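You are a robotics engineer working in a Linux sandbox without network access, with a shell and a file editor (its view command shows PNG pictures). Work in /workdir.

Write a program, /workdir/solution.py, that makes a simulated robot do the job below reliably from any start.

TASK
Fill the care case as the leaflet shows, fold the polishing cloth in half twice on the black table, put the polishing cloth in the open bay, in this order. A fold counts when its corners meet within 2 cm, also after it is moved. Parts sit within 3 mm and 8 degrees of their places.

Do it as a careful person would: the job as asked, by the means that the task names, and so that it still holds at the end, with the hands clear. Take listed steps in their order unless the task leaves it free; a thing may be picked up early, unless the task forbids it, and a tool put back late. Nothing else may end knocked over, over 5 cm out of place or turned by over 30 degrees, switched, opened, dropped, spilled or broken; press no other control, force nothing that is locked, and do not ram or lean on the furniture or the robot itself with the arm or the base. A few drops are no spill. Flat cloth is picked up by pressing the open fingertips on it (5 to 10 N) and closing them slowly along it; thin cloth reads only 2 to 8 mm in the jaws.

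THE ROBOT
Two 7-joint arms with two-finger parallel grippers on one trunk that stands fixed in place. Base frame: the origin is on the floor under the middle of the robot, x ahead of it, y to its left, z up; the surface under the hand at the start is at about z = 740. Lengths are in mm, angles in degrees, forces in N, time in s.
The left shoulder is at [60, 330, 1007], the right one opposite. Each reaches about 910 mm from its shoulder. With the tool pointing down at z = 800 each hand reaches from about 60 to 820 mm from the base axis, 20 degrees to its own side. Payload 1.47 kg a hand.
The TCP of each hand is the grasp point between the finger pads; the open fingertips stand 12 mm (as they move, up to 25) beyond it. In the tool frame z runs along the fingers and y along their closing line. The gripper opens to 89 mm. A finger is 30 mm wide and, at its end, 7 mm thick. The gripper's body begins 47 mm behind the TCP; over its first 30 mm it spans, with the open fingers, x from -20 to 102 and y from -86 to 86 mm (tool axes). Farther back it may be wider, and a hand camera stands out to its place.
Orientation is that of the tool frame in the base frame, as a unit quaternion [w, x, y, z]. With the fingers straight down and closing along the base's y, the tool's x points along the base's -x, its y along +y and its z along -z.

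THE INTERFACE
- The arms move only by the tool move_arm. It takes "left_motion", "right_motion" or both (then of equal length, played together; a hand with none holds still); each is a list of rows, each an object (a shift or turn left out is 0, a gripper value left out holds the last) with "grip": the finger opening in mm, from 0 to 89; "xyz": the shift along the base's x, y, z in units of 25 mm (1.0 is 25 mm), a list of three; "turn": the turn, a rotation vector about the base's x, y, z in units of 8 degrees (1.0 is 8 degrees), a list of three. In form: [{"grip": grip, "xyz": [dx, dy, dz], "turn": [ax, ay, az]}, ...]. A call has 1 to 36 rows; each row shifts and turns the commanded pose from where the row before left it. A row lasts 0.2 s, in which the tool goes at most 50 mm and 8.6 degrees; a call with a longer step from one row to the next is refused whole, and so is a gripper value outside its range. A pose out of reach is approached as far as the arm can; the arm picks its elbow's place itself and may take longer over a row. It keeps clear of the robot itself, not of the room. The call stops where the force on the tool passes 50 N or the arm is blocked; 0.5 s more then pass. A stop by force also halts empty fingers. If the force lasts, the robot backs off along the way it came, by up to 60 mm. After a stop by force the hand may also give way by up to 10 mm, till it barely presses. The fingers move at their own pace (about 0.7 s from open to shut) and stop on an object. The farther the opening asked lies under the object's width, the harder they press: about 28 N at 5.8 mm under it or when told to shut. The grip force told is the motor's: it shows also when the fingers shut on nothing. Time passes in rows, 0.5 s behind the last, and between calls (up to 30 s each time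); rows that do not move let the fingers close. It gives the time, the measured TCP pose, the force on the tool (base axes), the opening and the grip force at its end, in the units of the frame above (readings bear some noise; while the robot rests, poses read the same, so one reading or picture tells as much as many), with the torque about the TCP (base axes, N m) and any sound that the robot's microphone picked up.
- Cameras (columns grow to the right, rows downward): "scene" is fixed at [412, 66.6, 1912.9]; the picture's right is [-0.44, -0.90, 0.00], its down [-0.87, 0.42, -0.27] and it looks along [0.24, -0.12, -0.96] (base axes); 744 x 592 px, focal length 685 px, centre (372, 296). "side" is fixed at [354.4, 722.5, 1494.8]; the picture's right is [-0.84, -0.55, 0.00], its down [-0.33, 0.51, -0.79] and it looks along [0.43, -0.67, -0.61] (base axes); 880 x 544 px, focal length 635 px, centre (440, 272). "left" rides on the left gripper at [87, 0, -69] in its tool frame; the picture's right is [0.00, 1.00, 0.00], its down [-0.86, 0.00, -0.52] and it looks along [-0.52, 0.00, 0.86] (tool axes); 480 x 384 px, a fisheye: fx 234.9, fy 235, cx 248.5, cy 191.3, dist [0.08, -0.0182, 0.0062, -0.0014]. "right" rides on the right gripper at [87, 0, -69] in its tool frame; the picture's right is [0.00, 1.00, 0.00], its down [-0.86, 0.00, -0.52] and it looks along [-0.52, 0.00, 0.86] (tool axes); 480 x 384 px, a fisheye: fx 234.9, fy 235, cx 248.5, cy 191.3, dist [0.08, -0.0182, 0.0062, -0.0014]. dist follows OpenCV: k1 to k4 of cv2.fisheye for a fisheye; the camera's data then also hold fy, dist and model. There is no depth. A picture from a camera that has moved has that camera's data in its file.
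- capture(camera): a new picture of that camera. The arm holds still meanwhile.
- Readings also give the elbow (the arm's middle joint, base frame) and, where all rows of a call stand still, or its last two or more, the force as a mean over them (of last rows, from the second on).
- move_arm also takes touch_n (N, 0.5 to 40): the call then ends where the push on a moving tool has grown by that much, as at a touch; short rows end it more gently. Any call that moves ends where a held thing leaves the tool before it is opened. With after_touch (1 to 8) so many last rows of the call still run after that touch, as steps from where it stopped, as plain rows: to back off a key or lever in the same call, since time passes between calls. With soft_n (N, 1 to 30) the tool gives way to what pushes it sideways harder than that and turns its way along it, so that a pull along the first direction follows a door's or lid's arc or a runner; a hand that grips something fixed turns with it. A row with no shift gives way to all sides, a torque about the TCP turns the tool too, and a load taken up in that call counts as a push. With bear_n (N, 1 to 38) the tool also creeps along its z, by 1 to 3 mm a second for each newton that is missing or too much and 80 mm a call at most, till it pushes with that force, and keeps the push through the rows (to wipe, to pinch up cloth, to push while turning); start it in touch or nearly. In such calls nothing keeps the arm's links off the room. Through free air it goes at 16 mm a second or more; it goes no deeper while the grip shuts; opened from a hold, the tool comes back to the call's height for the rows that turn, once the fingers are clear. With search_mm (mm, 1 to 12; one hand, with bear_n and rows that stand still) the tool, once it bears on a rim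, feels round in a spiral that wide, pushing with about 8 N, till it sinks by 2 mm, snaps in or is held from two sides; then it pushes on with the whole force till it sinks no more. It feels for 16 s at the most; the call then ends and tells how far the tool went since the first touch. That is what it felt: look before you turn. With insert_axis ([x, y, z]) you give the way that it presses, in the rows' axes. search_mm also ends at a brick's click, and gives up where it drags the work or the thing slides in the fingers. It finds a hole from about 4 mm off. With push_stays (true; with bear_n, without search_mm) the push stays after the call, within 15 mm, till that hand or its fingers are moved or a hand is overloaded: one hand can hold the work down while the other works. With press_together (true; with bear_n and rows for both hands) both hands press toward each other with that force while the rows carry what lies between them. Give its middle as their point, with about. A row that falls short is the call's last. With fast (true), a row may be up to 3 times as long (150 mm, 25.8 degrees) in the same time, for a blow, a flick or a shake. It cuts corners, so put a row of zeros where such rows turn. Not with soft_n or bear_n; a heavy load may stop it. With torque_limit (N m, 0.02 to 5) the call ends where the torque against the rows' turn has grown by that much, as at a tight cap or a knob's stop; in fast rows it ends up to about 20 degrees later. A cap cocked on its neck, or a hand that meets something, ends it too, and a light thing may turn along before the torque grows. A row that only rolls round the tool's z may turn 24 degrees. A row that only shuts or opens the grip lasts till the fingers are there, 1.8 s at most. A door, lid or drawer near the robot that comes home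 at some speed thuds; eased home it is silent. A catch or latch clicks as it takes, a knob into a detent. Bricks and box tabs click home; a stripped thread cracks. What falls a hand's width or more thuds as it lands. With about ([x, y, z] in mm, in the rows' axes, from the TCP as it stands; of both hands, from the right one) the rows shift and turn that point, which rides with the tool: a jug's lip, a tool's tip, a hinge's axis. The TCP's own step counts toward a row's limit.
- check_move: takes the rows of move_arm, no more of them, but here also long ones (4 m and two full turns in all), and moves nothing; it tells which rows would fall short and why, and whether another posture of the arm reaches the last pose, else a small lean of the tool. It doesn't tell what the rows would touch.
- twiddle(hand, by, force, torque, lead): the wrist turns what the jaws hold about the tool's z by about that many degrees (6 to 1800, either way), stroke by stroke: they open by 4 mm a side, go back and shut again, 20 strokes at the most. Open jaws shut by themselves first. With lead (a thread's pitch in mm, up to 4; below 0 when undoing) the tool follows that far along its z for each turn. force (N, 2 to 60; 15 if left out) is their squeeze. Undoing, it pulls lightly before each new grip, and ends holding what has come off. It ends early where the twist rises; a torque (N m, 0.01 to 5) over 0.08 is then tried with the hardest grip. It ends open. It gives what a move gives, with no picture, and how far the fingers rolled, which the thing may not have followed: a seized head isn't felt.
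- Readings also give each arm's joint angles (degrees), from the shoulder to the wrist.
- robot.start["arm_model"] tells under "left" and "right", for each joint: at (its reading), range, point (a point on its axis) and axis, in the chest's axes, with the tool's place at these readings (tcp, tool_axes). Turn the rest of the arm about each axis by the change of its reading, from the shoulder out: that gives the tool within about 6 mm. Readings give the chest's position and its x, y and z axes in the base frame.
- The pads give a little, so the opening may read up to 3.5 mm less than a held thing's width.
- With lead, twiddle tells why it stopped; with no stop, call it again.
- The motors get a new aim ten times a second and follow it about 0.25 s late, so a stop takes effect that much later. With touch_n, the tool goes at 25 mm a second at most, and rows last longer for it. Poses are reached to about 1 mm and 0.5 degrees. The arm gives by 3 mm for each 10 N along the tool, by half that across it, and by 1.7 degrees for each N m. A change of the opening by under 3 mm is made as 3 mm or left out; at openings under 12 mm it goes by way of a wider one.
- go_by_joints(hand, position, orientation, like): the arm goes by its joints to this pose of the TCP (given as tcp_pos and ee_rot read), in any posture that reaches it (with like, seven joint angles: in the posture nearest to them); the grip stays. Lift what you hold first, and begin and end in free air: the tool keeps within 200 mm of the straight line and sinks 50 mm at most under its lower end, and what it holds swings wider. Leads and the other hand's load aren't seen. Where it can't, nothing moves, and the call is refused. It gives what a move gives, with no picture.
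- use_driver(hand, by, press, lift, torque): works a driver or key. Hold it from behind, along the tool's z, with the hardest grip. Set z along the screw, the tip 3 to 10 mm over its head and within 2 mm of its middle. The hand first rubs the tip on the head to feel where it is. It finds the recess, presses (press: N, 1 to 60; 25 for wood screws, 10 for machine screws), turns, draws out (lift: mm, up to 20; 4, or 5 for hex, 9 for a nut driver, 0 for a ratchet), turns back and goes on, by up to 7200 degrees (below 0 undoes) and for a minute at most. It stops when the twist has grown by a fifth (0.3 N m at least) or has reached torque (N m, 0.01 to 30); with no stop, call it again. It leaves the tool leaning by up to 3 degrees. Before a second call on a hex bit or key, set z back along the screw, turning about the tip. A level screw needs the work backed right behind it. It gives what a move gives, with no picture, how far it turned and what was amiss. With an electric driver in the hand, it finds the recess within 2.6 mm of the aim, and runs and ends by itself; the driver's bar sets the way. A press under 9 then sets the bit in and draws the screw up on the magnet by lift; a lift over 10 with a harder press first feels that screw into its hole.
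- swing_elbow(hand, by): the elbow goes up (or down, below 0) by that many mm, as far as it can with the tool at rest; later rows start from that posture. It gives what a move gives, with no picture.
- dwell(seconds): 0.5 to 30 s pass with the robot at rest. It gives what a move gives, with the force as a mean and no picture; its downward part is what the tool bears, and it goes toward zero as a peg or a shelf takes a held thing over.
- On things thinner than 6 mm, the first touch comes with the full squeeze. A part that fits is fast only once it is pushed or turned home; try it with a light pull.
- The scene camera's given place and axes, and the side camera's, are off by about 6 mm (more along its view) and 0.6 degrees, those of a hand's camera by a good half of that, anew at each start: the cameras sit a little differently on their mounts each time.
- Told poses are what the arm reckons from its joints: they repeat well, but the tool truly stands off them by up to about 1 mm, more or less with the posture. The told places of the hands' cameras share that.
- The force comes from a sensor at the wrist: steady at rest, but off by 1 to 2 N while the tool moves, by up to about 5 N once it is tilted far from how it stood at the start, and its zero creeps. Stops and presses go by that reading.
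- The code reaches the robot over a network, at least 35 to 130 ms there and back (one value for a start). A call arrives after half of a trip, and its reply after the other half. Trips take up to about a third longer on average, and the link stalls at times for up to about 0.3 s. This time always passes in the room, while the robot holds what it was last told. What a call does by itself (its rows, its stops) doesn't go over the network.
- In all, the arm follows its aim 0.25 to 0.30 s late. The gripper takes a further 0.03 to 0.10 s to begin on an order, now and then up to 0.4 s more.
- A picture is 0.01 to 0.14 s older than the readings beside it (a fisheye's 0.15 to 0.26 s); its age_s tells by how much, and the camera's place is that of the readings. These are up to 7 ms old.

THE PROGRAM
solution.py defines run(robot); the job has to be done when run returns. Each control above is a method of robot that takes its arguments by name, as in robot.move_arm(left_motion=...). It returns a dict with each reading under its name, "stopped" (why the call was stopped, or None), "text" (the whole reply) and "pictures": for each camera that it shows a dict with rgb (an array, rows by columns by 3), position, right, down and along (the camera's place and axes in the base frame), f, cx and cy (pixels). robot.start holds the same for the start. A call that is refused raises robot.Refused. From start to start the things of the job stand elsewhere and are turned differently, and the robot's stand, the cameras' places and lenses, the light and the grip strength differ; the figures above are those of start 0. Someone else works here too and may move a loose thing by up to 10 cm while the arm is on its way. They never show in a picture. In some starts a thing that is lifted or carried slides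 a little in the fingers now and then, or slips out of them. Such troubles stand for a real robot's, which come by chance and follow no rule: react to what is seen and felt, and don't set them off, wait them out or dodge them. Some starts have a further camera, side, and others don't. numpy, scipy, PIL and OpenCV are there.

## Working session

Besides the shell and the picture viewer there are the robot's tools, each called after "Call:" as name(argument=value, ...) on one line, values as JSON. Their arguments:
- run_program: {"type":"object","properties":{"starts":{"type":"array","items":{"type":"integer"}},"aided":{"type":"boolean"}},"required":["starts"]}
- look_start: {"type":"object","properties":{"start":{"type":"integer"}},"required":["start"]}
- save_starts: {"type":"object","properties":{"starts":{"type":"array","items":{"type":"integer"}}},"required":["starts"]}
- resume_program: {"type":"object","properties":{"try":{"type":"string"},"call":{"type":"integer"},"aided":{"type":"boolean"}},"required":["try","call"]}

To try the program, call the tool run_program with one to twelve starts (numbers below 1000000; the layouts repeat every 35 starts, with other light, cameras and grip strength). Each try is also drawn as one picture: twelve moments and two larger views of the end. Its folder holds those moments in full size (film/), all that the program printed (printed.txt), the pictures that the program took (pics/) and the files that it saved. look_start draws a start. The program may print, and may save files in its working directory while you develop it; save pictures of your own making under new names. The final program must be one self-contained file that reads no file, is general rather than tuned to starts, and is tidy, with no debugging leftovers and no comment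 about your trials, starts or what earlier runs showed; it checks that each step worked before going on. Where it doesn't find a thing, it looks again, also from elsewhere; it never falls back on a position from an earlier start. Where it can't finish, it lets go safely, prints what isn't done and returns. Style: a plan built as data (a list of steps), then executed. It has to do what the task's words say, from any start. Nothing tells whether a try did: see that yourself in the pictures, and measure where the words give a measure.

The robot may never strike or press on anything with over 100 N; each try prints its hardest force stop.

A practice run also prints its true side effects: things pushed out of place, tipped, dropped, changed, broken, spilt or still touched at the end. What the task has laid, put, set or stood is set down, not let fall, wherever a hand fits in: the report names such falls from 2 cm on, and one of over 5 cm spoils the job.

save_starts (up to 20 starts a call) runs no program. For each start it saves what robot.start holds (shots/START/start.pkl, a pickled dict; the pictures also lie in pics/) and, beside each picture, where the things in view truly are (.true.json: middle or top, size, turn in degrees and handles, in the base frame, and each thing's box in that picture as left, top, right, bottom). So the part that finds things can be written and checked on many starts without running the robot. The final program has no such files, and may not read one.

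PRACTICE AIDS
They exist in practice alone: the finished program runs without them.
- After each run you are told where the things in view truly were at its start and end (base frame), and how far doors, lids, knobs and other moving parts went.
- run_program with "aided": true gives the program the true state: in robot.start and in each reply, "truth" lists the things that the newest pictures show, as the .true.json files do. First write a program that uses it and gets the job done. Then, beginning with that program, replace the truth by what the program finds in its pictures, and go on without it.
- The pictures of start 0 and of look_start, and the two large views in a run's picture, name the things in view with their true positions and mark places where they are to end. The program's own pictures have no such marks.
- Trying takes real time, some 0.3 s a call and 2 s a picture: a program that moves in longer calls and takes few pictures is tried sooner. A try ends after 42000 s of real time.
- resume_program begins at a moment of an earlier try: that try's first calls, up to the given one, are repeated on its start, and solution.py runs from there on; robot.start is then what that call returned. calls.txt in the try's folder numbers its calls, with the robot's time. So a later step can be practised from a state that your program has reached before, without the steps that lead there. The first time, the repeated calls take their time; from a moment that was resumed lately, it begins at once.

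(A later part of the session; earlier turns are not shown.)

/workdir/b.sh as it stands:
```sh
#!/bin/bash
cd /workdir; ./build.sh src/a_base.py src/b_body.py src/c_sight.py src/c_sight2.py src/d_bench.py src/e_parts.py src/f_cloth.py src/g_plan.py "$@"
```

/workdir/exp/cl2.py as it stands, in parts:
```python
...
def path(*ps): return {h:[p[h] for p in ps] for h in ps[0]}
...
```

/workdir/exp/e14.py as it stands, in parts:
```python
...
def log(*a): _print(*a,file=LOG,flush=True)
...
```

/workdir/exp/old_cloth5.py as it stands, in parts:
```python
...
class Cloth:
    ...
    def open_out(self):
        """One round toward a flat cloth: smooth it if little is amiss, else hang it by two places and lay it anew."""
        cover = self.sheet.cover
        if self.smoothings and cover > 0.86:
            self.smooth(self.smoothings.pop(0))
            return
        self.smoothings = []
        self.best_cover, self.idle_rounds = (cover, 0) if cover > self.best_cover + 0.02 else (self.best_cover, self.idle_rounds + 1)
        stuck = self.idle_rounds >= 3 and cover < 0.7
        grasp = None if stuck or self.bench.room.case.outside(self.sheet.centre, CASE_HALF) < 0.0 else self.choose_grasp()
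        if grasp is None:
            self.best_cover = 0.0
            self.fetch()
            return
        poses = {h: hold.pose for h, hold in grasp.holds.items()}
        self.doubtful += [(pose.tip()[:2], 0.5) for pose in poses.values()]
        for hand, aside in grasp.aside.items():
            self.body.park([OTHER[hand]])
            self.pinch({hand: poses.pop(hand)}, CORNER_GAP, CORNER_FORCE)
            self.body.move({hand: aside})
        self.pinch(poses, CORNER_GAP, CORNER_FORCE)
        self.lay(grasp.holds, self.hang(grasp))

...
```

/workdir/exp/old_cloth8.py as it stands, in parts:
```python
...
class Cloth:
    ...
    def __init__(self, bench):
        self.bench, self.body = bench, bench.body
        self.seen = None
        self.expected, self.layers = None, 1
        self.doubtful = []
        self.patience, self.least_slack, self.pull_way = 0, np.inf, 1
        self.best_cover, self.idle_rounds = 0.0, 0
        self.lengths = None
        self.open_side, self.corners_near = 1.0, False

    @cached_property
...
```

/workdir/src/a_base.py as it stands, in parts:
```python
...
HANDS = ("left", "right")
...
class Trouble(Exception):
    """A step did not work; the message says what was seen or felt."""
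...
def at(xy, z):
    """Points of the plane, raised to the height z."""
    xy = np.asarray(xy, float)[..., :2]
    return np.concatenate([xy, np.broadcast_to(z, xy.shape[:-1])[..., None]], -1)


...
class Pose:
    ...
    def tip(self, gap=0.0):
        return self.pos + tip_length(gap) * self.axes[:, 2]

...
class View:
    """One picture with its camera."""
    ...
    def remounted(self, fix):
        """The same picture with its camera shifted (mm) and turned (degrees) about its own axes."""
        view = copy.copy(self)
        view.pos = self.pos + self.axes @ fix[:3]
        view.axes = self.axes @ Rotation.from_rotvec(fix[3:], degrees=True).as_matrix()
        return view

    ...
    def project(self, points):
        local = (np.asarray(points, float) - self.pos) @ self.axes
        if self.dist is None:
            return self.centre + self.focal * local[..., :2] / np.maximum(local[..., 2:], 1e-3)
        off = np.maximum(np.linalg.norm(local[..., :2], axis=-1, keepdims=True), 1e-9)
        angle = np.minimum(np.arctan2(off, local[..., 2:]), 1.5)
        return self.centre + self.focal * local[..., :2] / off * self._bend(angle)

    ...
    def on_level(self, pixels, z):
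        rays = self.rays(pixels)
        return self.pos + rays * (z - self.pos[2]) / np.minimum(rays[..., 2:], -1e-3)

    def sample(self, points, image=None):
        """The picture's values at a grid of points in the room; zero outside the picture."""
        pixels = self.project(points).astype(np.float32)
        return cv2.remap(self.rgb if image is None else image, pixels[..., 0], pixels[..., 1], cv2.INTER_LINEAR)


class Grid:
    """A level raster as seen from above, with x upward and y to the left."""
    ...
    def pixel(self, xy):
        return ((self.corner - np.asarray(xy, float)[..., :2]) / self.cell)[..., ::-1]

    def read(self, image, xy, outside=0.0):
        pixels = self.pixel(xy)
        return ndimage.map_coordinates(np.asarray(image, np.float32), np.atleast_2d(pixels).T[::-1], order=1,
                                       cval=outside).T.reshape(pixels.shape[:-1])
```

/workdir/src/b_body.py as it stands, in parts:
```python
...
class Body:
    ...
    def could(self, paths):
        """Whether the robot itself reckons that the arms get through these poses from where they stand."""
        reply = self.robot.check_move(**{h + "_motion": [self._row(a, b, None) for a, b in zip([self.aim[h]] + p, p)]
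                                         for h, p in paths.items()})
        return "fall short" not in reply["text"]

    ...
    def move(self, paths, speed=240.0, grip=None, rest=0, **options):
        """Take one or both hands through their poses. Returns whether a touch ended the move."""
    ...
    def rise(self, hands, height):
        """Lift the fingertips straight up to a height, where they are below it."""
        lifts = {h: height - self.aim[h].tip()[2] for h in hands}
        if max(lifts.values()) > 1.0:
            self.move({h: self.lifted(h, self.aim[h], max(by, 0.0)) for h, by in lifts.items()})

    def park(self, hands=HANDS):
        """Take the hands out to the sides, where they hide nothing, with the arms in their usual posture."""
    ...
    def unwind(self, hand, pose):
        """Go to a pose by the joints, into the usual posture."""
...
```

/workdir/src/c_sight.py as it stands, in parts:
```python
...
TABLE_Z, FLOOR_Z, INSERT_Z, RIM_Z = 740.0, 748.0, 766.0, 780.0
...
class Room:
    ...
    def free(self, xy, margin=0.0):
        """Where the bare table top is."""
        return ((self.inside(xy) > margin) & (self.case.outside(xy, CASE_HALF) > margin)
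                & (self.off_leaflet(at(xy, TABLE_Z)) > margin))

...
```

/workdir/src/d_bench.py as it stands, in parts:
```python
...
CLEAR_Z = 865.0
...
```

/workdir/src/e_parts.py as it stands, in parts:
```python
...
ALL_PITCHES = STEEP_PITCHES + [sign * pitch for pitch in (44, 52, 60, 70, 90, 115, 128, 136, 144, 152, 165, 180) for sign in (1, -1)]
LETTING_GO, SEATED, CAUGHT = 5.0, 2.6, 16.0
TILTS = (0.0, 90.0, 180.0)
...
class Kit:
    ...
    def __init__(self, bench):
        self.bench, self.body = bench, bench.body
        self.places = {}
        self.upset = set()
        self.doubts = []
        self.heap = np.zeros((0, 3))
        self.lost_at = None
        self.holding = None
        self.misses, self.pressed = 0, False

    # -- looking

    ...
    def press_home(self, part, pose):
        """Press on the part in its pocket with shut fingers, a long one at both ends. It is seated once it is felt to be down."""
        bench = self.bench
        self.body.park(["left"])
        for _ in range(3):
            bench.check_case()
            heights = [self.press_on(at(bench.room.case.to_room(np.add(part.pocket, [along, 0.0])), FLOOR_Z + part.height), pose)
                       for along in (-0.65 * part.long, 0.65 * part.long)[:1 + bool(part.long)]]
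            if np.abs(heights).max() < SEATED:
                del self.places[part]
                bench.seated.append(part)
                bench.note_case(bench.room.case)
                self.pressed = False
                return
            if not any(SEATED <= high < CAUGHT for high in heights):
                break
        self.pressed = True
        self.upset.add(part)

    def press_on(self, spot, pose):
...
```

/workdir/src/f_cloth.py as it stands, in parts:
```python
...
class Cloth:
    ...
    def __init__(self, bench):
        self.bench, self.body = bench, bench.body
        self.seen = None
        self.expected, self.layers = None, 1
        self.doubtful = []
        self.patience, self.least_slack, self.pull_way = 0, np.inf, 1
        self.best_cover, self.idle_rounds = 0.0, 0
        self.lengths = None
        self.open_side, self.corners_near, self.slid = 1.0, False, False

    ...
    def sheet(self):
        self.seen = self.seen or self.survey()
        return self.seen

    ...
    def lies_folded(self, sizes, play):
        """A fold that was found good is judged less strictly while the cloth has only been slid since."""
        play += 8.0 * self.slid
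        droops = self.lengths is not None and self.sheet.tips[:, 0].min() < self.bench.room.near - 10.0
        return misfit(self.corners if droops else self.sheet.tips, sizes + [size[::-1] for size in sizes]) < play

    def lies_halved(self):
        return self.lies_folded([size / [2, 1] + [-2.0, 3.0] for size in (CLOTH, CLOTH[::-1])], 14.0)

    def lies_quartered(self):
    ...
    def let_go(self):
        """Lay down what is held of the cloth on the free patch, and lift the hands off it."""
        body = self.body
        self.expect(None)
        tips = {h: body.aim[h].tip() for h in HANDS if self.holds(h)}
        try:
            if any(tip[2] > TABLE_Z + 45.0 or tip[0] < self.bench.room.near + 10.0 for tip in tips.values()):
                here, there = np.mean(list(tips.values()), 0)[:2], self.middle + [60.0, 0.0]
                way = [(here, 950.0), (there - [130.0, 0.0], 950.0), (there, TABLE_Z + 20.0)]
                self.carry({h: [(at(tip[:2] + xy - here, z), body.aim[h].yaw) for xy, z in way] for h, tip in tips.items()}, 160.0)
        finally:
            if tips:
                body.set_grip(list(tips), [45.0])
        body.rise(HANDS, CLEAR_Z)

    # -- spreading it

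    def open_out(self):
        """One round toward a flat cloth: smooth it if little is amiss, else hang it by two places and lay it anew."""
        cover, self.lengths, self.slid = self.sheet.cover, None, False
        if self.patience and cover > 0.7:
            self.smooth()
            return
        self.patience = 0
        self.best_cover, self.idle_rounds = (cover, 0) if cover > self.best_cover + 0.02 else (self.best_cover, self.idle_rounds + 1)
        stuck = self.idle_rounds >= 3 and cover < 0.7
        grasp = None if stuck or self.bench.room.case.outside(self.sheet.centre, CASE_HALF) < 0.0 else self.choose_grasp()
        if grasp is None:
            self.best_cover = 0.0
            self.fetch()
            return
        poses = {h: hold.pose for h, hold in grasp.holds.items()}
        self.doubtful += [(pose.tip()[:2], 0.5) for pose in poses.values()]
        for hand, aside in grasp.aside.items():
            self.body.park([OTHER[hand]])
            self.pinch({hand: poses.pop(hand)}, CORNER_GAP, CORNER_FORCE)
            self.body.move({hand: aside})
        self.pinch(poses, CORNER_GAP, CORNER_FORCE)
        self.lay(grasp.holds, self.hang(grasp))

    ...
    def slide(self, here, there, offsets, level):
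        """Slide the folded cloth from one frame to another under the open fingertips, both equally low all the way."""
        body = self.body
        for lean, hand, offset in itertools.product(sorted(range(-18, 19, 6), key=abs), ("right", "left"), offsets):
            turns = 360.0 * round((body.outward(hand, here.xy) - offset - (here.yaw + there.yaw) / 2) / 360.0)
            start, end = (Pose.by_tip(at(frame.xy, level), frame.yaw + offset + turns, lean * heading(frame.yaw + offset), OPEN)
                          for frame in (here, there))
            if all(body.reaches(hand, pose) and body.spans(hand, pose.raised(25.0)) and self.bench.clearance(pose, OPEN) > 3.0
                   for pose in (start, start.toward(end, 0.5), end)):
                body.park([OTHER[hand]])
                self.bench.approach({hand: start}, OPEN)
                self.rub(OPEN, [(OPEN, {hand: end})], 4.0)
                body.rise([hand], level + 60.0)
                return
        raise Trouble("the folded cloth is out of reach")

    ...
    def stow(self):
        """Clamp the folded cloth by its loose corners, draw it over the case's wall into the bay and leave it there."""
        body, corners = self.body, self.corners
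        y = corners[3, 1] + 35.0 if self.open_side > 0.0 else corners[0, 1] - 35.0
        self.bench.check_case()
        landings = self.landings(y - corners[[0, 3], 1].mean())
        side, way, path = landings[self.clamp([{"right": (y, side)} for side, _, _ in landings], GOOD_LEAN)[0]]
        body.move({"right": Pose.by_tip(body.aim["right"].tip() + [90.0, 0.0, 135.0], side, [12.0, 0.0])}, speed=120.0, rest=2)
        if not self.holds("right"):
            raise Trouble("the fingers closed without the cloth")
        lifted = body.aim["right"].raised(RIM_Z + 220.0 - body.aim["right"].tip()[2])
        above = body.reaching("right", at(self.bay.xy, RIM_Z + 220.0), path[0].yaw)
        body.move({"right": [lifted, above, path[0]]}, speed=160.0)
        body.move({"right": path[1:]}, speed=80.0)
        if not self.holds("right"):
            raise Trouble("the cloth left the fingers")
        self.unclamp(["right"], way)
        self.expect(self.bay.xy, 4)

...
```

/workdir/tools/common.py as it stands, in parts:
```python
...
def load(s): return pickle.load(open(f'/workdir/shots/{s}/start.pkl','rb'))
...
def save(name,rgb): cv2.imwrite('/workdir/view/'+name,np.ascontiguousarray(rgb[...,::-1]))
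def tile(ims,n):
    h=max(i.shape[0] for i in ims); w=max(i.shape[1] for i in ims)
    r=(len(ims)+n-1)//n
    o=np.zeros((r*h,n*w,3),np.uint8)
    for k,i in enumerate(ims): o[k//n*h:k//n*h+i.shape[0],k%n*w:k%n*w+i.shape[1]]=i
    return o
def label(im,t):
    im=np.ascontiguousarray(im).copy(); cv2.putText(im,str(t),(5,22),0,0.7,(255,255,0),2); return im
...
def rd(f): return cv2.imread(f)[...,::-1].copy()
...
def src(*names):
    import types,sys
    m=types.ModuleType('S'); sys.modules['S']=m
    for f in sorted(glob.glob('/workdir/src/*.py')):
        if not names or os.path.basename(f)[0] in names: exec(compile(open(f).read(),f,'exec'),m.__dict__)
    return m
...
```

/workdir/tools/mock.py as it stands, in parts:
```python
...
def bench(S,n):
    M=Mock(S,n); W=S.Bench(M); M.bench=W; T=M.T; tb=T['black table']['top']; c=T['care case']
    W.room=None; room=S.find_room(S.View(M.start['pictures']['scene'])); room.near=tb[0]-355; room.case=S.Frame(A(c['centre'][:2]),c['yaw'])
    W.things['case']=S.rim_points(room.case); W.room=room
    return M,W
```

```bash
cd /workdir; ls exp | tr '\n' ' '
```

```text
cl.py cl2.py cl3.py cl4.py cl5.py cl6.py e1.py e10.py e11.py e12.py e13.py e14.py e2.py e3.py e4.py e5.py e6.py e7.py e8.py e9.py lib.py old_cloth.py old_cloth2.py old_cloth3.py old_cloth4.py old_cloth5.py old_cloth6.py old_cloth7.py old_cloth8.py old_parts.py old_parts7.py old_sight2.py old_sight7.py p1.py p2.py sol015.py v20.py v22.py v23.py v24.py 
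```

```bash
cd /workdir; cat src/c_sight.py | sed -n 1,400p
```

```text
# ---------------------------------------------------------------- seeing the room

TABLE_Z, FLOOR_Z, INSERT_Z, RIM_Z = 740.0, 748.0, 766.0, 780.0
CASE_HALF, BAY_HALF = np.array([108.0, 166.0]), np.array([100.0, 97.0])
CASE_WALL, DIVIDER_Y, BAY_Y, POCKET_PLAY = 8.0, 40.0, -61.0, 0.6
CLOTH = np.array([294.5, 315.0])
LEAFLET_HALF, LEAFLET_HEIGHT, LEAFLET_DEPTH = 220.0, 265.0, 195.0


@dataclass(frozen=True)
class Frame:
    """A place on the table and the bearing of its own x axis."""
    xy: np.ndarray
    yaw: float

    @property
    def axes(self):
        return np.array([heading(self.yaw), heading(self.yaw + 90.0)])

    def to_room(self, local):
        local = np.asarray(local, float)
        return np.concatenate([self.xy + local[..., :2] @ self.axes, local[..., 2:]], -1)

    def to_local(self, points):
        points = np.asarray(points, float)
        return np.concatenate([(points[..., :2] - self.xy) @ self.axes.T, points[..., 2:]], -1)

    def outside(self, points, half):
        """How far points lie outside a rectangle about this frame; below zero inside it."""
        beyond = np.abs(self.to_local(points)[..., :2]) - half
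        return np.linalg.norm(np.maximum(beyond, 0.0), axis=-1) + np.minimum(beyond.max(-1), 0.0)


@dataclass
class Room:
    """The table's edges, the foot line of the standing leaflet, and the case."""
    near: float
    right: float
    left: float
    leaflet: Frame = None
    case: Frame = None

    def grid(self, cell):
        return Grid([self.near + 300.0, (self.left + self.right) / 2], np.array([340.0, 660.0]), cell)

    def inside(self, xy):
        """How far points are from the nearest of the table's near and side edges."""
        return np.minimum(xy[..., 0] - self.near, np.minimum(xy[..., 1] - self.right, self.left - xy[..., 1]))

    def off_leaflet(self, points):
        """How far points are from the leaflet, whose face leans back from its foot."""
        if self.leaflet is None:
            return np.full(points.shape[:-1], 999.0)
        deep, side, z = np.moveaxis(self.leaflet.to_local(points), -1, 0)
        front = (z - TABLE_Z) * LEAFLET_DEPTH / 2 / LEAFLET_HEIGHT - deep
        return np.max([front, np.abs(side) - LEAFLET_HALF, z - TABLE_Z - LEAFLET_HEIGHT], 0)

    def free(self, xy, margin=0.0):
        """Where the bare table top is."""
        return ((self.inside(xy) > margin) & (self.case.outside(xy, CASE_HALF) > margin)
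                & (self.off_leaflet(at(xy, TABLE_Z)) > margin))

    def support(self, xy, part):
        """The height of what a part at this place rests on."""
        local = self.case.to_local(xy)
        if self.case.outside(xy, CASE_HALF) > 0.0:
            return TABLE_Z
        return FLOOR_Z if local[1] < DIVIDER_Y or norm(local - part.pocket) < 4.0 else INSERT_Z


def tinted(view):
    """The picture in multiples of the table's colour, which takes out the light and the camera's cast."""
    colours = view.sample(at(Grid([620.0, 0.0], np.array([300.0, 640.0]), 8.0).xy, TABLE_Z)).reshape(-1, 3)
    dull = (colours[:, 1] > 20) & (colours[:, 1] < 110) & (colours[:, 0] < 1.3 * colours[:, 1])
    table = np.median(colours[dull], 0) if dull.sum() > 50 else [54.0, 49.0, 42.0]
    return (view.rgb / table).astype(np.float32)


def colour_masks(colours):
    red, green, blue = np.moveaxis(cv2.GaussianBlur(colours, (0, 0), 0.8) + 0.02, -1, 0)
    ruddy, warm = red / green, green / blue
    return {"table": (green > 0.45) & (green < 1.6) & (ruddy < 1.15) & (warm < 1.2),
            "paper": (green > 1.7) & (ruddy < 1.18) & (warm < 1.3),
            "wood": (green > 0.8) & (ruddy > 1.18) & (ruddy < 1.56) & (warm > 1.3),
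            "insert": (red > 0.6) & (ruddy > 1.5) & (warm < 1.35),
            "cloth": (red > 1.0) & (ruddy > 1.56) & (warm > 1.45),
            "sheen": (red > 1.5) & (ruddy > 1.3) & (warm < 1.5),
            "surely cloth": (red > 1.0) & (ruddy > 1.6) & (warm > 1.7)}


def disc(radius):
    return cv2.getStructuringElement(cv2.MORPH_ELLIPSE, (2 * int(radius) + 1,) * 2)


def outlines(mask, grid, close=0.0, trim=0.0):
    """The outer outlines of a mask's patches in the room, counterclockwise and largest first."""
    mask = cv2.morphologyEx(mask.astype(np.uint8), cv2.MORPH_CLOSE, disc(close / grid.cell))
    mask = cv2.morphologyEx(mask, cv2.MORPH_OPEN, disc(trim / grid.cell))
    found = cv2.findContours(mask, cv2.RETR_EXTERNAL, cv2.CHAIN_APPROX_NONE)[0]
    return [grid.place(c[:, 0]) for c in sorted(found, key=cv2.contourArea, reverse=True)]


def area(outline):
    return cv2.contourArea(outline.astype(np.float32))


def box_around(outline):
    """The smallest rectangle around an outline, as a frame and its half sizes."""
    centre, size, yaw = cv2.minAreaRect(outline.astype(np.float32))
    return Frame(np.array(centre), yaw), np.array(size) / 2


def find_room(view):
    """The table and the leaflet, as seen by a camera that overlooks them."""
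    grid = Grid([600.0, 0.0], np.array([520.0, 840.0]), 4.0)
    masks = colour_masks(view.sample(at(grid.xy, TABLE_Z), tinted(view)))
    steps = (masks["table"][:-4] & masks["wood"][4:]).sum(1) * (grid.xy[2:-2, 0, 0] < 560.0)
    near = grid.xy[np.argmax(ndimage.uniform_filter1d(steps, 3)) + 2, 0, 0]
    tops = outlines(masks["table"] & (grid.xy[..., 0] > near), grid, close=8.0, trim=12.0)
    if steps.max() * grid.cell < 300.0 or not tops:
        raise Trouble("the table's edge is not in view")
    sides = np.concatenate([top[:, 1] for top in tops if area(top) >= 0.1 * area(tops[0])])
    return Room(near, sides.min(), sides.max(), find_leaflet(masks["paper"], grid, near))


def find_leaflet(paper, grid, near):
    """The middle of the line at which the leaflet's paper rises from the table, or None."""
    paper = cv2.morphologyEx(cv2.morphologyEx(paper.astype(np.uint8), cv2.MORPH_CLOSE, disc(2)), cv2.MORPH_OPEN, disc(6))
    starts = grid.xy[:-1][(paper[:-1] > paper[1:])]
    starts = starts[(starts[:, 0] > near + 300.0) & (starts[:, 0] < near + 620.0)]
    lines = [(yaw, starts[np.abs((starts - start) @ heading(yaw)) < 6.0]) for yaw in range(-24, 25) for start in starts[::8]]
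    yaw, foot = max(lines, key=lambda line: len(line[1]), default=(0.0, []))
    if len(foot) * grid.cell < 200.0:
        return None
    middle = np.median(foot, 0)
    foot = foot[np.linalg.norm(foot - middle, axis=1) < 1.2 * LEAFLET_HALF]
    return Frame((foot[np.argmin(foot[:, 1])] + foot[np.argmax(foot[:, 1])]) / 2, float(yaw))


def find_case(view, room):
    """Roughly where the case is; its y axis points from the open bay to the red insert."""
    grid = Grid([room.near + 330.0, 0.0], np.array([330.0, 800.0]), 3.0)
    masks = colour_masks(view.sample(at(grid.xy, RIM_Z), tinted(view)))
    on_table = (room.inside(grid.xy) > 20.0) & (room.off_leaflet(at(grid.xy, TABLE_Z)) > -20.0)
    for outline in outlines((masks["wood"] | masks["insert"]) & on_table, grid, close=6.0, trim=9.0)[:3]:
        frame, half = box_around(outline)
        frame = Frame(frame.xy, frame.yaw + 90.0 * (half[0] > half[1]))
        insert = frame.to_local(grid.xy[masks["insert"] & (frame.outside(grid.xy, CASE_HALF) < 0.0)])
        if np.abs(np.sort(half) - CASE_HALF).max() < 16.0 and len(insert) > 300:
            return Frame(frame.xy, wrap(frame.yaw + 180.0 * (np.median(insert[:, 1]) < 0.0)))
    return None


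def edge_pixels(view, image, points, normals, reach):
    """Along each normal, the pixel where the image rises most steeply, and how steeply."""
    offsets = np.linspace(-1.3 * reach, 1.3 * reach, 41)
    probes = points[:, None] + normals[:, None] * offsets[:, None]
    slopes = ndimage.gaussian_filter1d(view.sample(probes, image), 0.5 / (offsets[1] - offsets[0]) + 0.5, order=1)
    best = np.argmax(slopes[:, 4:-4], 1) + 4
    rows = np.arange(len(points))
    return view.project(probes[rows, best]), slopes[rows, best] / (offsets[1] - offsets[0])


def case_edges(parts):
    """Points on the edges of the rim and of these parts' pockets, with normals toward the wood or the insert."""
    ways = [heading(a) for a in range(0, 360, 90)]
    edges = []

    def straight(centre, half, z, inward, kind):
        for way in ways:
            for share in np.linspace(-0.85, 0.85, 12):
                xy = centre + half * (way + share * across(way))
                edges.append([*xy, z, *(-way if inward else way), 0.0, kind])

    inner = CASE_HALF - CASE_WALL
    low = DIVIDER_Y + CASE_WALL / 2
    straight(np.zeros(2), CASE_HALF - 0.4, RIM_Z, True, 0)
    straight(np.array([0.0, (inner[1] + low) / 2]), np.array([inner[0], (inner[1] - low) / 2]) - 0.2, RIM_Z, False, 0)
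    for part in parts:
        half = part.half + POCKET_PLAY
        if part.long:
            straight(part.pocket, half, INSERT_Z, False, 1)
        else:
            edges += [[*(part.pocket + half * heading(a)), INSERT_Z, *heading(a), 0.0, 1] for a in range(0, 360, 15)]
    edges = np.array(edges)
    return edges[:, :3], edges[:, 3:6], edges[:, 6] > 0


def slide_to_insert(view, case):
    """The case's frame, shifted to where its red insert shows in a near picture."""
    grid = Grid([0.0, 100.0], np.array([170.0, 130.0]), 2.0)
    red = colour_masks(view.sample(case.to_room(at(grid.xy, INSERT_Z + 6.0)), tinted(view)))["insert"]
    cover = cv2.boxFilter(red.astype(np.float32), -1, (57, 99), borderType=cv2.BORDER_CONSTANT)
    best = grid.xy[cover >= 0.99 * cover.max()].mean(0)
    return Frame(case.to_room(best - [0.0, 101.0]), case.yaw)


def fit_case(views, case, missing, calibrate=False):
    """Fit the case's edges in hand pictures. Returns its frame, the camera's true mounting and the share seen."""
    points, normals, on_insert = case_edges(missing)
    pictures = [tinted(view) for view in views]
    looseness = np.array([3.0] * 3 + [0.35] * 3) * (1.0 if calibrate else 1e-3)

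    def placed(state):
        frame = Frame(state[:2], state[2])
        return frame.to_room(points), at(normals[:, :2] @ frame.axes, 0.0)

    def misses(state, seen, spread):
        spots, ways = placed(state)
        off = np.concatenate([((view.remounted(state[3:]).on_level(pixels, spots[:, 2:]) - spots) * ways).sum(1)[clear]
                              for view, (pixels, clear) in zip(views, seen)])
        return np.concatenate([np.arctan(off / spread / 2.0) * 2.0 * spread, state[3:] / looseness])

    state = np.concatenate([case.xy, [case.yaw], np.zeros(6)])
    for reach in (10.0, 7.0, 4.0, 2.0, 2.0):
        seen = []
        for view, colours in zip(views, pictures):
            wood, red = (edge_pixels(view.remounted(state[3:]), image, *placed(state), reach)
                         for image in (colours[..., 1].copy(), colours[..., 0] - colours[..., 1]))
            seen.append((np.where(on_insert[:, None], red[0], wood[0]), np.where(on_insert, red[1] > 0.04, wood[1] > 0.1)))
        fit = least_squares(misses, state, args=(seen, reach / 5.0))
        state = fit.x
    return Frame(state[:2], state[2]), state[3:], np.sum(np.abs(fit.fun[:-6]) < 0.6) / len(points) / len(views)


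def find_near_edge(view, room, y):
    """Where the table's near edge stands against the bright floor about this y; the old value if it does not show."""
    grid = Grid([room.near, y], np.array([16.0, 240.0]), 0.5)
    places = at(grid.xy[:, ::8], TABLE_Z)
    colours = view.sample(places, tinted(view))
    inner, outer = colours[:8, :, 0].mean(0), colours[-8:, :, 0].mean(0)
    plain = view.shows(places).all(0) & colour_masks(colours)["table"][:12].all(0) & (outer > 1.8 * inner)
    if plain.sum() < 15:
        return room.near
    dark = np.clip((outer - colours[..., 0]) / np.maximum(outer - inner, 0.1), 0.0, 1.0)
    return float(grid.corner[0] - grid.cell * (np.median(dark[:, plain].sum(0)) - 0.5))


def find_cloth(view, room, level=TABLE_Z + 3.0, cell=1.0):
    """The outline of the cloth, and whether all of it is in the picture."""
    grid = room.grid(cell)
    colours = view.sample(at(grid.xy, level), tinted(view))
    redness = colours[..., 0] - colours[..., 2]
    masks = colour_masks(colours)
    ahead, over_floor = grid.xy[:, 0, 0] - room.near, room.inside(grid.xy) < 4.0
    on_table = masks["cloth"] | masks["sheen"] & room.free(grid.xy, 14.0)
    overhang = masks["surely cloth"] & on_table[(ahead > 6.0) & (ahead < 12.0)].all(0)
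    patches = outlines(np.where(over_floor, overhang, on_table), grid, close=3.0, trim=2.0)
    if not patches or area(patches[0]) < 4000.0:
        return None, False
    surely = np.zeros(grid.shape, np.uint8)
    cv2.fillPoly(surely, [np.round(grid.pixel(patches[0])).astype(np.int32)], 1)
    reach = disc(3.0 / cell + 1)
    fringe = (cv2.dilate(surely, reach) > 0) & (redness > np.maximum(0.5 * cv2.dilate(redness, reach), 0.4))
    outline = outlines(np.where(over_floor, surely, fringe | (cv2.erode(surely, reach) > 0)), grid, close=2.0)[0]
    return outline, bool(view.shows(at(outline, level)).all())


@dataclass(frozen=True)
class Corner:
    """A point of the cloth's outline, the way it points, and how much it looks like one of the cloth's own corners."""
    xy: np.ndarray
    out: np.ndarray
    score: float
    along: int


def evenly(outline):
    """The outline, smoothed, with a point on each millimetre."""
    ring = ndimage.gaussian_filter1d(outline, 1.5, axis=0, mode="wrap")
    ring = np.vstack([ring, ring[:1]])
    gone = np.concatenate([[0.0], np.cumsum(np.linalg.norm(np.diff(ring, axis=0), axis=1))])
    return np.stack([np.interp(np.arange(gone[-1]), gone, ring[:, k]) for k in (0, 1)], -1)


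def fitted_line(points):
    middle = points.mean(0)
    way = np.linalg.svd(points - middle, full_matrices=False)[2][0]
    return middle, way * np.sign(way @ (points[-1] - points[0]))


def crossing(*lines):
    return np.linalg.solve([across(way) for _, way in lines], [point @ across(way) for point, way in lines])


def sides_of(corners):
    return np.linalg.norm(corners - np.roll(corners, -1, 0), axis=1)


def diagonals_of(corners):
    return np.linalg.norm(corners[:2] - corners[2:], axis=1)


def misfit(corners, sizes):
    """How far the sides and diagonals between four corners are from those of the best fitting one of these rectangles."""
    return min(max(np.abs(sides_of(corners) - np.tile(size, 2)).max(), 0.7 * np.abs(diagonals_of(corners) - norm(size)).max())
               for size in sizes)


class Sheet:
    """The cloth's outline in one picture, and its four outermost points from the near left one clockwise."""

    def __init__(self, view, outline):
        self.view, self.outline, self.ring = view, outline, evenly(outline)
        box = box_around(outline)[0]
        self.frame = Frame(box.xy, wrap(box.yaw, 90.0))
        self.tips = outline[np.argmax(self.frame.to_local(outline) @ [[-1, 1, 1, -1], [1, 1, -1, -1]], 0)]
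        self.sides = sides_of(self.tips)
        self.cover = area(outline) / CLOTH.prod()
        moments = cv2.moments(outline.astype(np.float32))
        self.centre = np.array([moments["m10"], moments["m01"]]) / moments["m00"]

    def edge(self, k, begin, end):
        """The line along a part of the side that begins at tip k."""
        first, last = self.tips[k], self.tips[(k + 1) % 4]
        share = (self.ring - first) @ (last - first) / max(norm(last - first), 1.0) ** 2
        close = np.abs((self.ring - first) @ across(unit(last - first))) < 30.0
        points = self.ring[close & (share > begin) & (share < end)]
        if len(points) < 10:
            raise Trouble("the cloth has no straight sides")
        return fitted_line(points)

    @cached_property
    def vertices(self):
        """Where the lines along the four sides meet, which is more exact than the tips of a rectangle."""
        lines = [self.edge(k, 0.1, 0.9) for k in range(4)]
        return np.array([crossing(lines[k - 1], lines[k]) for k in range(4)])

    @cached_property
    def whole_tips(self):
        """The tips, with small dog-ears made up for: such a crease stays in the cloth and does little harm."""
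        try:
            sharp = np.array([crossing(self.edge(k - 1, 0.65, 0.93), self.edge(k, 0.07, 0.35)) for k in range(4)])
        except Trouble:
            return self.tips
        blunt = np.linalg.norm(sharp - self.tips, axis=1, keepdims=True)
        return np.where((blunt > 7.5) & (blunt < 17.0), self.tips + 0.75 * (sharp - self.tips), self.tips)

    @property
    def lacks(self):
        """What each side lacks of its length in the flat cloth."""
        return min((np.tile(size, 2) - sides_of(self.whole_tips) for size in (CLOTH, CLOTH[::-1])), key=norm)

    @property
    def shear(self):
        """By how much the diagonal from the near left corner is the longer one."""
        return np.subtract(*diagonals_of(self.whole_tips))

    @property
    def slack(self):
        return np.abs(self.lacks).sum() + abs(self.shear) / 2

    @cached_property
    def shade(self):
        return np.log(cv2.GaussianBlur(tinted(self.view)[..., :2].sum(-1), (0, 0), 0.7) + 0.1)

    @cached_property
    def bends(self):
        back, on = self.ring - np.roll(self.ring, 14, 0), np.roll(self.ring, -14, 0) - self.ring
        return np.degrees(np.arctan2(back[:, 0] * on[:, 1] - back[:, 1] * on[:, 0], (back * on).sum(1)))

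    def evenness(self, tip, ways):
        """One where the wedge between two ways from a point is evenly lit, as a single flat layer is."""
        steps = np.stack(np.meshgrid(*[np.arange(5.0, 50.0, 2.0)] * 2), -1)
        shades = self.view.sample(at(tip + steps @ ways, TABLE_Z + 3.0), self.shade)[steps.sum(-1) < 62.0]
        return np.exp(-max(np.subtract(*np.percentile(shades, [97, 3])) - 0.1, 0.0) / 0.35)

    def corners(self):
        """The outline's points; an own corner is square and sharp, has straight edges and lies in one even layer."""
        ring, corners = self.ring, []
        for i in np.flatnonzero((self.bends == ndimage.maximum_filter1d(self.bends, 25, mode="wrap")) & (self.bends > 30.0)):
            sides = [np.take(ring, i + way * np.arange(5, 90), 0, mode="wrap") for way in (-1, 1)]
            lines = [fitted_line(side[:26]) for side in sides]
            ways = np.array([way for _, way in lines])
            angle = np.degrees(np.arccos(np.clip(ways[0] @ ways[1], -1.0, 1.0)))
            if not 20.0 < angle < 150.0 or not self.view.shows(at(ring[i], TABLE_Z)):
                continue
            strays = [np.abs((side - p) @ across(way)) > 2.0 + 0.08 * np.arange(len(side)) for side, (p, way) in zip(sides, lines)]
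            runs = np.minimum([5.0 + np.argmax(np.append(stray, True)) for stray in strays], 80.0)
            tip = crossing(*lines)
            blunt = norm(tip - ring[i])
            score = (max(np.exp(-((angle - 90.0) / 25.0) ** 2), 0.35 * (angle < 90.0)) * np.prod(runs / 80.0) ** 0.6
                     * np.exp(-max(blunt - 3.5, 0.0) / 4.0) * self.evenness(tip, ways))
            corners.append(Corner(ring[i] + unit(tip - ring[i]) * min(blunt, 2.0), -unit(ways.sum(0)), score, i))
        return corners

    def hem_points(self, corner, way):
        """Places on the hem that runs counterclockwise (way 1) or clockwise from a corner, as if it ended there."""
        index = (corner.along + way * np.arange(int(CLOTH.min()))) % len(self.ring)
        run = np.argmax(np.append(np.abs(self.bends[index[24:]]) > 22.0, True)) + 30
        for length in range(min(run, len(index) - 1), 150, -25):
            tip, back = self.ring[index[length]], unit(self.ring[index[length - 40]] - self.ring[index[length - 5]])
            ways = np.array([back, -way * across(back)])
            yield Corner(tip, -unit(ways.sum(0)), self.evenness(tip, ways) * (length / 300.0) ** 1.5, index[length])
```

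```bash
cd /workdir; cp src/e_parts.py exp/old_parts8.py
python - <<'E'
def edit(p,pairs):
    s=open(p).read()
    for a,b in pairs:
        assert s.count(a)==1,(a,s.count(a))
        s=s.replace(a,b)
    open(p,'w').write(s)
edit('src/e_parts.py',[
("LETTING_GO, SEATED, CAUGHT = 5.0, 2.6, 16.0","LETTING_GO, SEATED, NEARLY_SEATED, CAUGHT = 5.0, 2.6, 5.0, 16.0"),
("self.misses, self.pressed = 0, False\n\n    # -- looking","self.misses, self.pressed, self.leeway = 0, False, SEATED\n\n    # -- looking"),
('''It is seated once it is felt to be down."""
''','''It is seated once it is felt to be down.

        The arm's own reckoning of its height may be off: a small excess is put up with once the part has been set in anew.
        """
'''),
("if np.abs(heights).max() < SEATED:","if np.abs(heights).max() < self.leeway:"),
('''        self.pressed = True
        self.upset.add(part)
''','''        if np.abs(heights).max() < NEARLY_SEATED:
            self.leeway = min(self.leeway + 1.5, NEARLY_SEATED)
        self.pressed = True
        self.upset.add(part)
'''),
])
edit('src/f_cloth.py',[
("self.open_side, self.corners_near, self.slid = 1.0, False, False","self.open_side, self.corners_near = 1.0, False\n        self.slid, self.stranded = False, False"),
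('''        """A fold that was found good is judged less strictly while the cloth has only been slid since."""
        play += 8.0 * self.slid
''','''        """A fold that was found good is judged less strictly while the cloth has only been slid since.

        One that lies where it can't be slid is of no use.
        """
        if self.stranded:
            return False
        play += 8.0 * self.slid
'''),
("        cover, self.lengths, self.slid = self.sheet.cover, None, False\n","        cover = self.sheet.cover\n        self.lengths, self.slid, self.stranded = None, False, False\n"),
('''        raise Trouble("the folded cloth is out of reach")''','''        self.stranded = True
        raise Trouble("the folded cloth is out of reach")'''),
('''        body.rise(HANDS, CLEAR_Z)
        lean, choice =''','''        body.rise(HANDS, CLEAR_Z)
        body.park(list(filter(body.is_wound, HANDS)))
        lean, choice ='''),
('''        body.move({"right": [lifted, above, path[0]]}, speed=160.0)
''','''        body.move({"right": lifted}, speed=160.0)
        if not body.could({"right": [above, *path]}):
            body.unwind("right", lifted)
        body.move({"right": [above, path[0]]}, speed=160.0)
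'''),
('''            if any(tip[2] > TABLE_Z + 45.0 or tip[0] < self.bench.room.near + 10.0 for tip in tips.values()):
                here, there = np.mean(list(tips.values()), 0)[:2], self.middle + [60.0, 0.0]
                way = [(here, 950.0), (there - [130.0, 0.0], 950.0), (there, TABLE_Z + 20.0)]
''','''            if any(tip[2] > TABLE_Z + 45.0 or not self.bench.room.free(tip, 10.0) for tip in tips.values()):
                here, there = np.mean(list(tips.values()), 0)[:2], self.middle + [60.0, 0.0]
                way = [(here, 1010.0), (there - [130.0, 0.0], 1010.0), (there, TABLE_Z + 20.0)]
                self.corners_near = False
'''),
])
E
cat tools/common.py | head -60; grep -h -E '^SEEN 4|^FAR|^OVERHANGS' runs/026_start215/log.txt
```

```text
import pickle, json, glob, os, numpy as np, cv2
def load(s): return pickle.load(open(f'/workdir/shots/{s}/start.pkl','rb'))
def truth(s):
    out={}
    for f in sorted(glob.glob(f'/workdir/shots/{s}/pics/*.true.json')):
        for t in json.load(open(f))['things']: out.setdefault(t['name'],t)
    return out
def save(name,rgb): cv2.imwrite('/workdir/view/'+name,np.ascontiguousarray(rgb[...,::-1]))
def tile(ims,n):
    h=max(i.shape[0] for i in ims); w=max(i.shape[1] for i in ims)
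    r=(len(ims)+n-1)//n
    o=np.zeros((r*h,n*w,3),np.uint8)
    for k,i in enumerate(ims): o[k//n*h:k//n*h+i.shape[0],k%n*w:k%n*w+i.shape[1]]=i
    return o
def label(im,t):
    im=np.ascontiguousarray(im).copy(); cv2.putText(im,str(t),(5,22),0,0.7,(255,255,0),2); return im
def pics(run,pat='*'):
    return sorted(f for f in glob.glob(f'/workdir/runs/{run}/pics/{pat}.png'))
def rd(f): return cv2.imread(f)[...,::-1].copy()
def pic(f):
    p=json.load(open(f[:-4]+'.json')); p['rgb']=rd(f); return p
def zoom(im,k): return cv2.resize(im,None,fx=k,fy=k,interpolation=cv2.INTER_CUBIC if k>1 else cv2.INTER_AREA)
def nm(f): return os.path.basename(f)[:-4]
def obs(run):
    out=[]
    for f in sorted(glob.glob(f'/workdir/runs/{run}/obs/*.pkl')):
        o=pickle.load(open(f,'rb')); o['pic']['rgb']=rd(f'/workdir/runs/{run}/pics/'+o['file']); o['k']=int(f[-7:-4]); o['run']=run
        o['T']={t['name']:t for t in o['truth']}; out.append(o)
    return out
def runs(n): return sorted((os.path.basename(p) for p in glob.glob(f'/workdir/runs/{n:03d}_*')),key=lambda r:int(r.split('start')[1].split('_')[0]))
def src(*names):
    import types,sys
    m=types.ModuleType('S'); sys.modules['S']=m
    for f in sorted(glob.glob('/workdir/src/*.py')):
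        if not names or os.path.basename(f)[0] in names: exec(compile(open(f).read(),f,'exec'),m.__dict__)
    return m
def top(S,o,half=220,cell=1.0,z=743,centre=None,mark=True,gamma=.8):
    v=S.View(o['pic']); c=o['T'].get('polishing cloth')
    if o.get('mount') is not None: v=v.remounted(o['mount'])
    g=S.Grid(centre if centre is not None else c['centre'],half,cell)
    im=v.sample(S.at(g.xy,z)); im=((im/255.)**gamma*255).astype(np.uint8)
    if mark and c:
        for i,p in enumerate(c['own_corners']):
            u=g.pixel(v.on_level(v.project(p),z)).astype(int); cv2.circle(im,tuple(u.tolist()),4,(0,255,255),1); cv2.putText(im,str(i),tuple((u+5).tolist()),0,.4,(0,255,255))
    return label(im,f"{o['run'].split('start')[1]}:{o['k']} {o['tag']}")
OVERHANGS [[-18, 84], [274, 77], [277, -74], [-19, -74]] near 291.0
OVERHANGS [[-18, 84], [274, 77], [277, -74], [-19, -74]] near 290.9
FAR [[554.9, 82.6], [550.7, -73.3]] [404, -55, 873]
SEEN 4 [146, 155, 148, 158] whole [146, 155, 148, 158] D 2 0.25 pic 63 t962 r3686
SEEN 4 [147, 159, 146, 154] whole [147, 159, 146, 154] D 2 0.25 pic 64 t982 r3815
SEEN 4 [148, 156, 148, 155] whole [148, 156, 148, 155] D 1 0.25 pic 65 t999 r3891
OVERHANGS [[-19, 80], [131, 78], [128, -78], [-20, -77]] near 290.8
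OVERHANGS [[-19, 80], [131, 78], [128, -78], [-20, -77]] near 290.8
SEEN 4 [165, 179, 147, 155] whole [164, 189, 147, 155] D -14 0.29 pic 67 t1034 r4152
SEEN 4 [155, 167, 144, 156] whole [155, 167, 144, 156] D 9 0.28 pic 68 t1050 r4227
```

```bash
cd /workdir/tools; cat > v9.py <<'E'
from common import *
import sys,re
S=src(); ims=[]
for a in sys.argv[1:]:
    run,*w=a.split(':'); w=int(w[0]) if w else 0
    L=open(f'/workdir/runs/{run}/log.txt').read().split('\n'); ks=[]; on=False
    for l in L:
        if l.startswith('DID fold the cloth again'): on=True; ks=[]
        m=re.match(r'  pic (\d+) right survey',l)
        if on and m: ks.append(int(m[1]))
    o=pickle.load(open(f'/workdir/runs/{run}/obs/{ks[w]:03d}.pkl','rb')); o['pic']['rgb']=rd(f'/workdir/runs/{run}/pics/'+o['file'])
    v=S.View(o['pic']).remounted(o['mount'])
    c=v.on_level(v.centre+[0,-60],746)
    g=S.Grid(c,125.,0.5); im=v.sample(S.at(g.xy,746)); im=((im/255.)**.8*255).astype(np.uint8)
    T={t['name']:t for t in o['truth']}.get('polishing cloth')
    if T:
        for i,p in enumerate(T['own_corners']):
            u=g.pixel(v.on_level(v.project(p),746)).astype(int); cv2.circle(im,tuple(u.tolist()),3,(0,255,255),1); cv2.putText(im,str(int(p[2]-740)),tuple((u+5).tolist()),0,.4,(0,255,255))
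    ims.append(label(im,a))
save('a.png',tile(ims,3))
E
python v9.py 025_start170 025_start172 025_start178 026_start215 026_start207 026_start213
```

```text
(no output)
```

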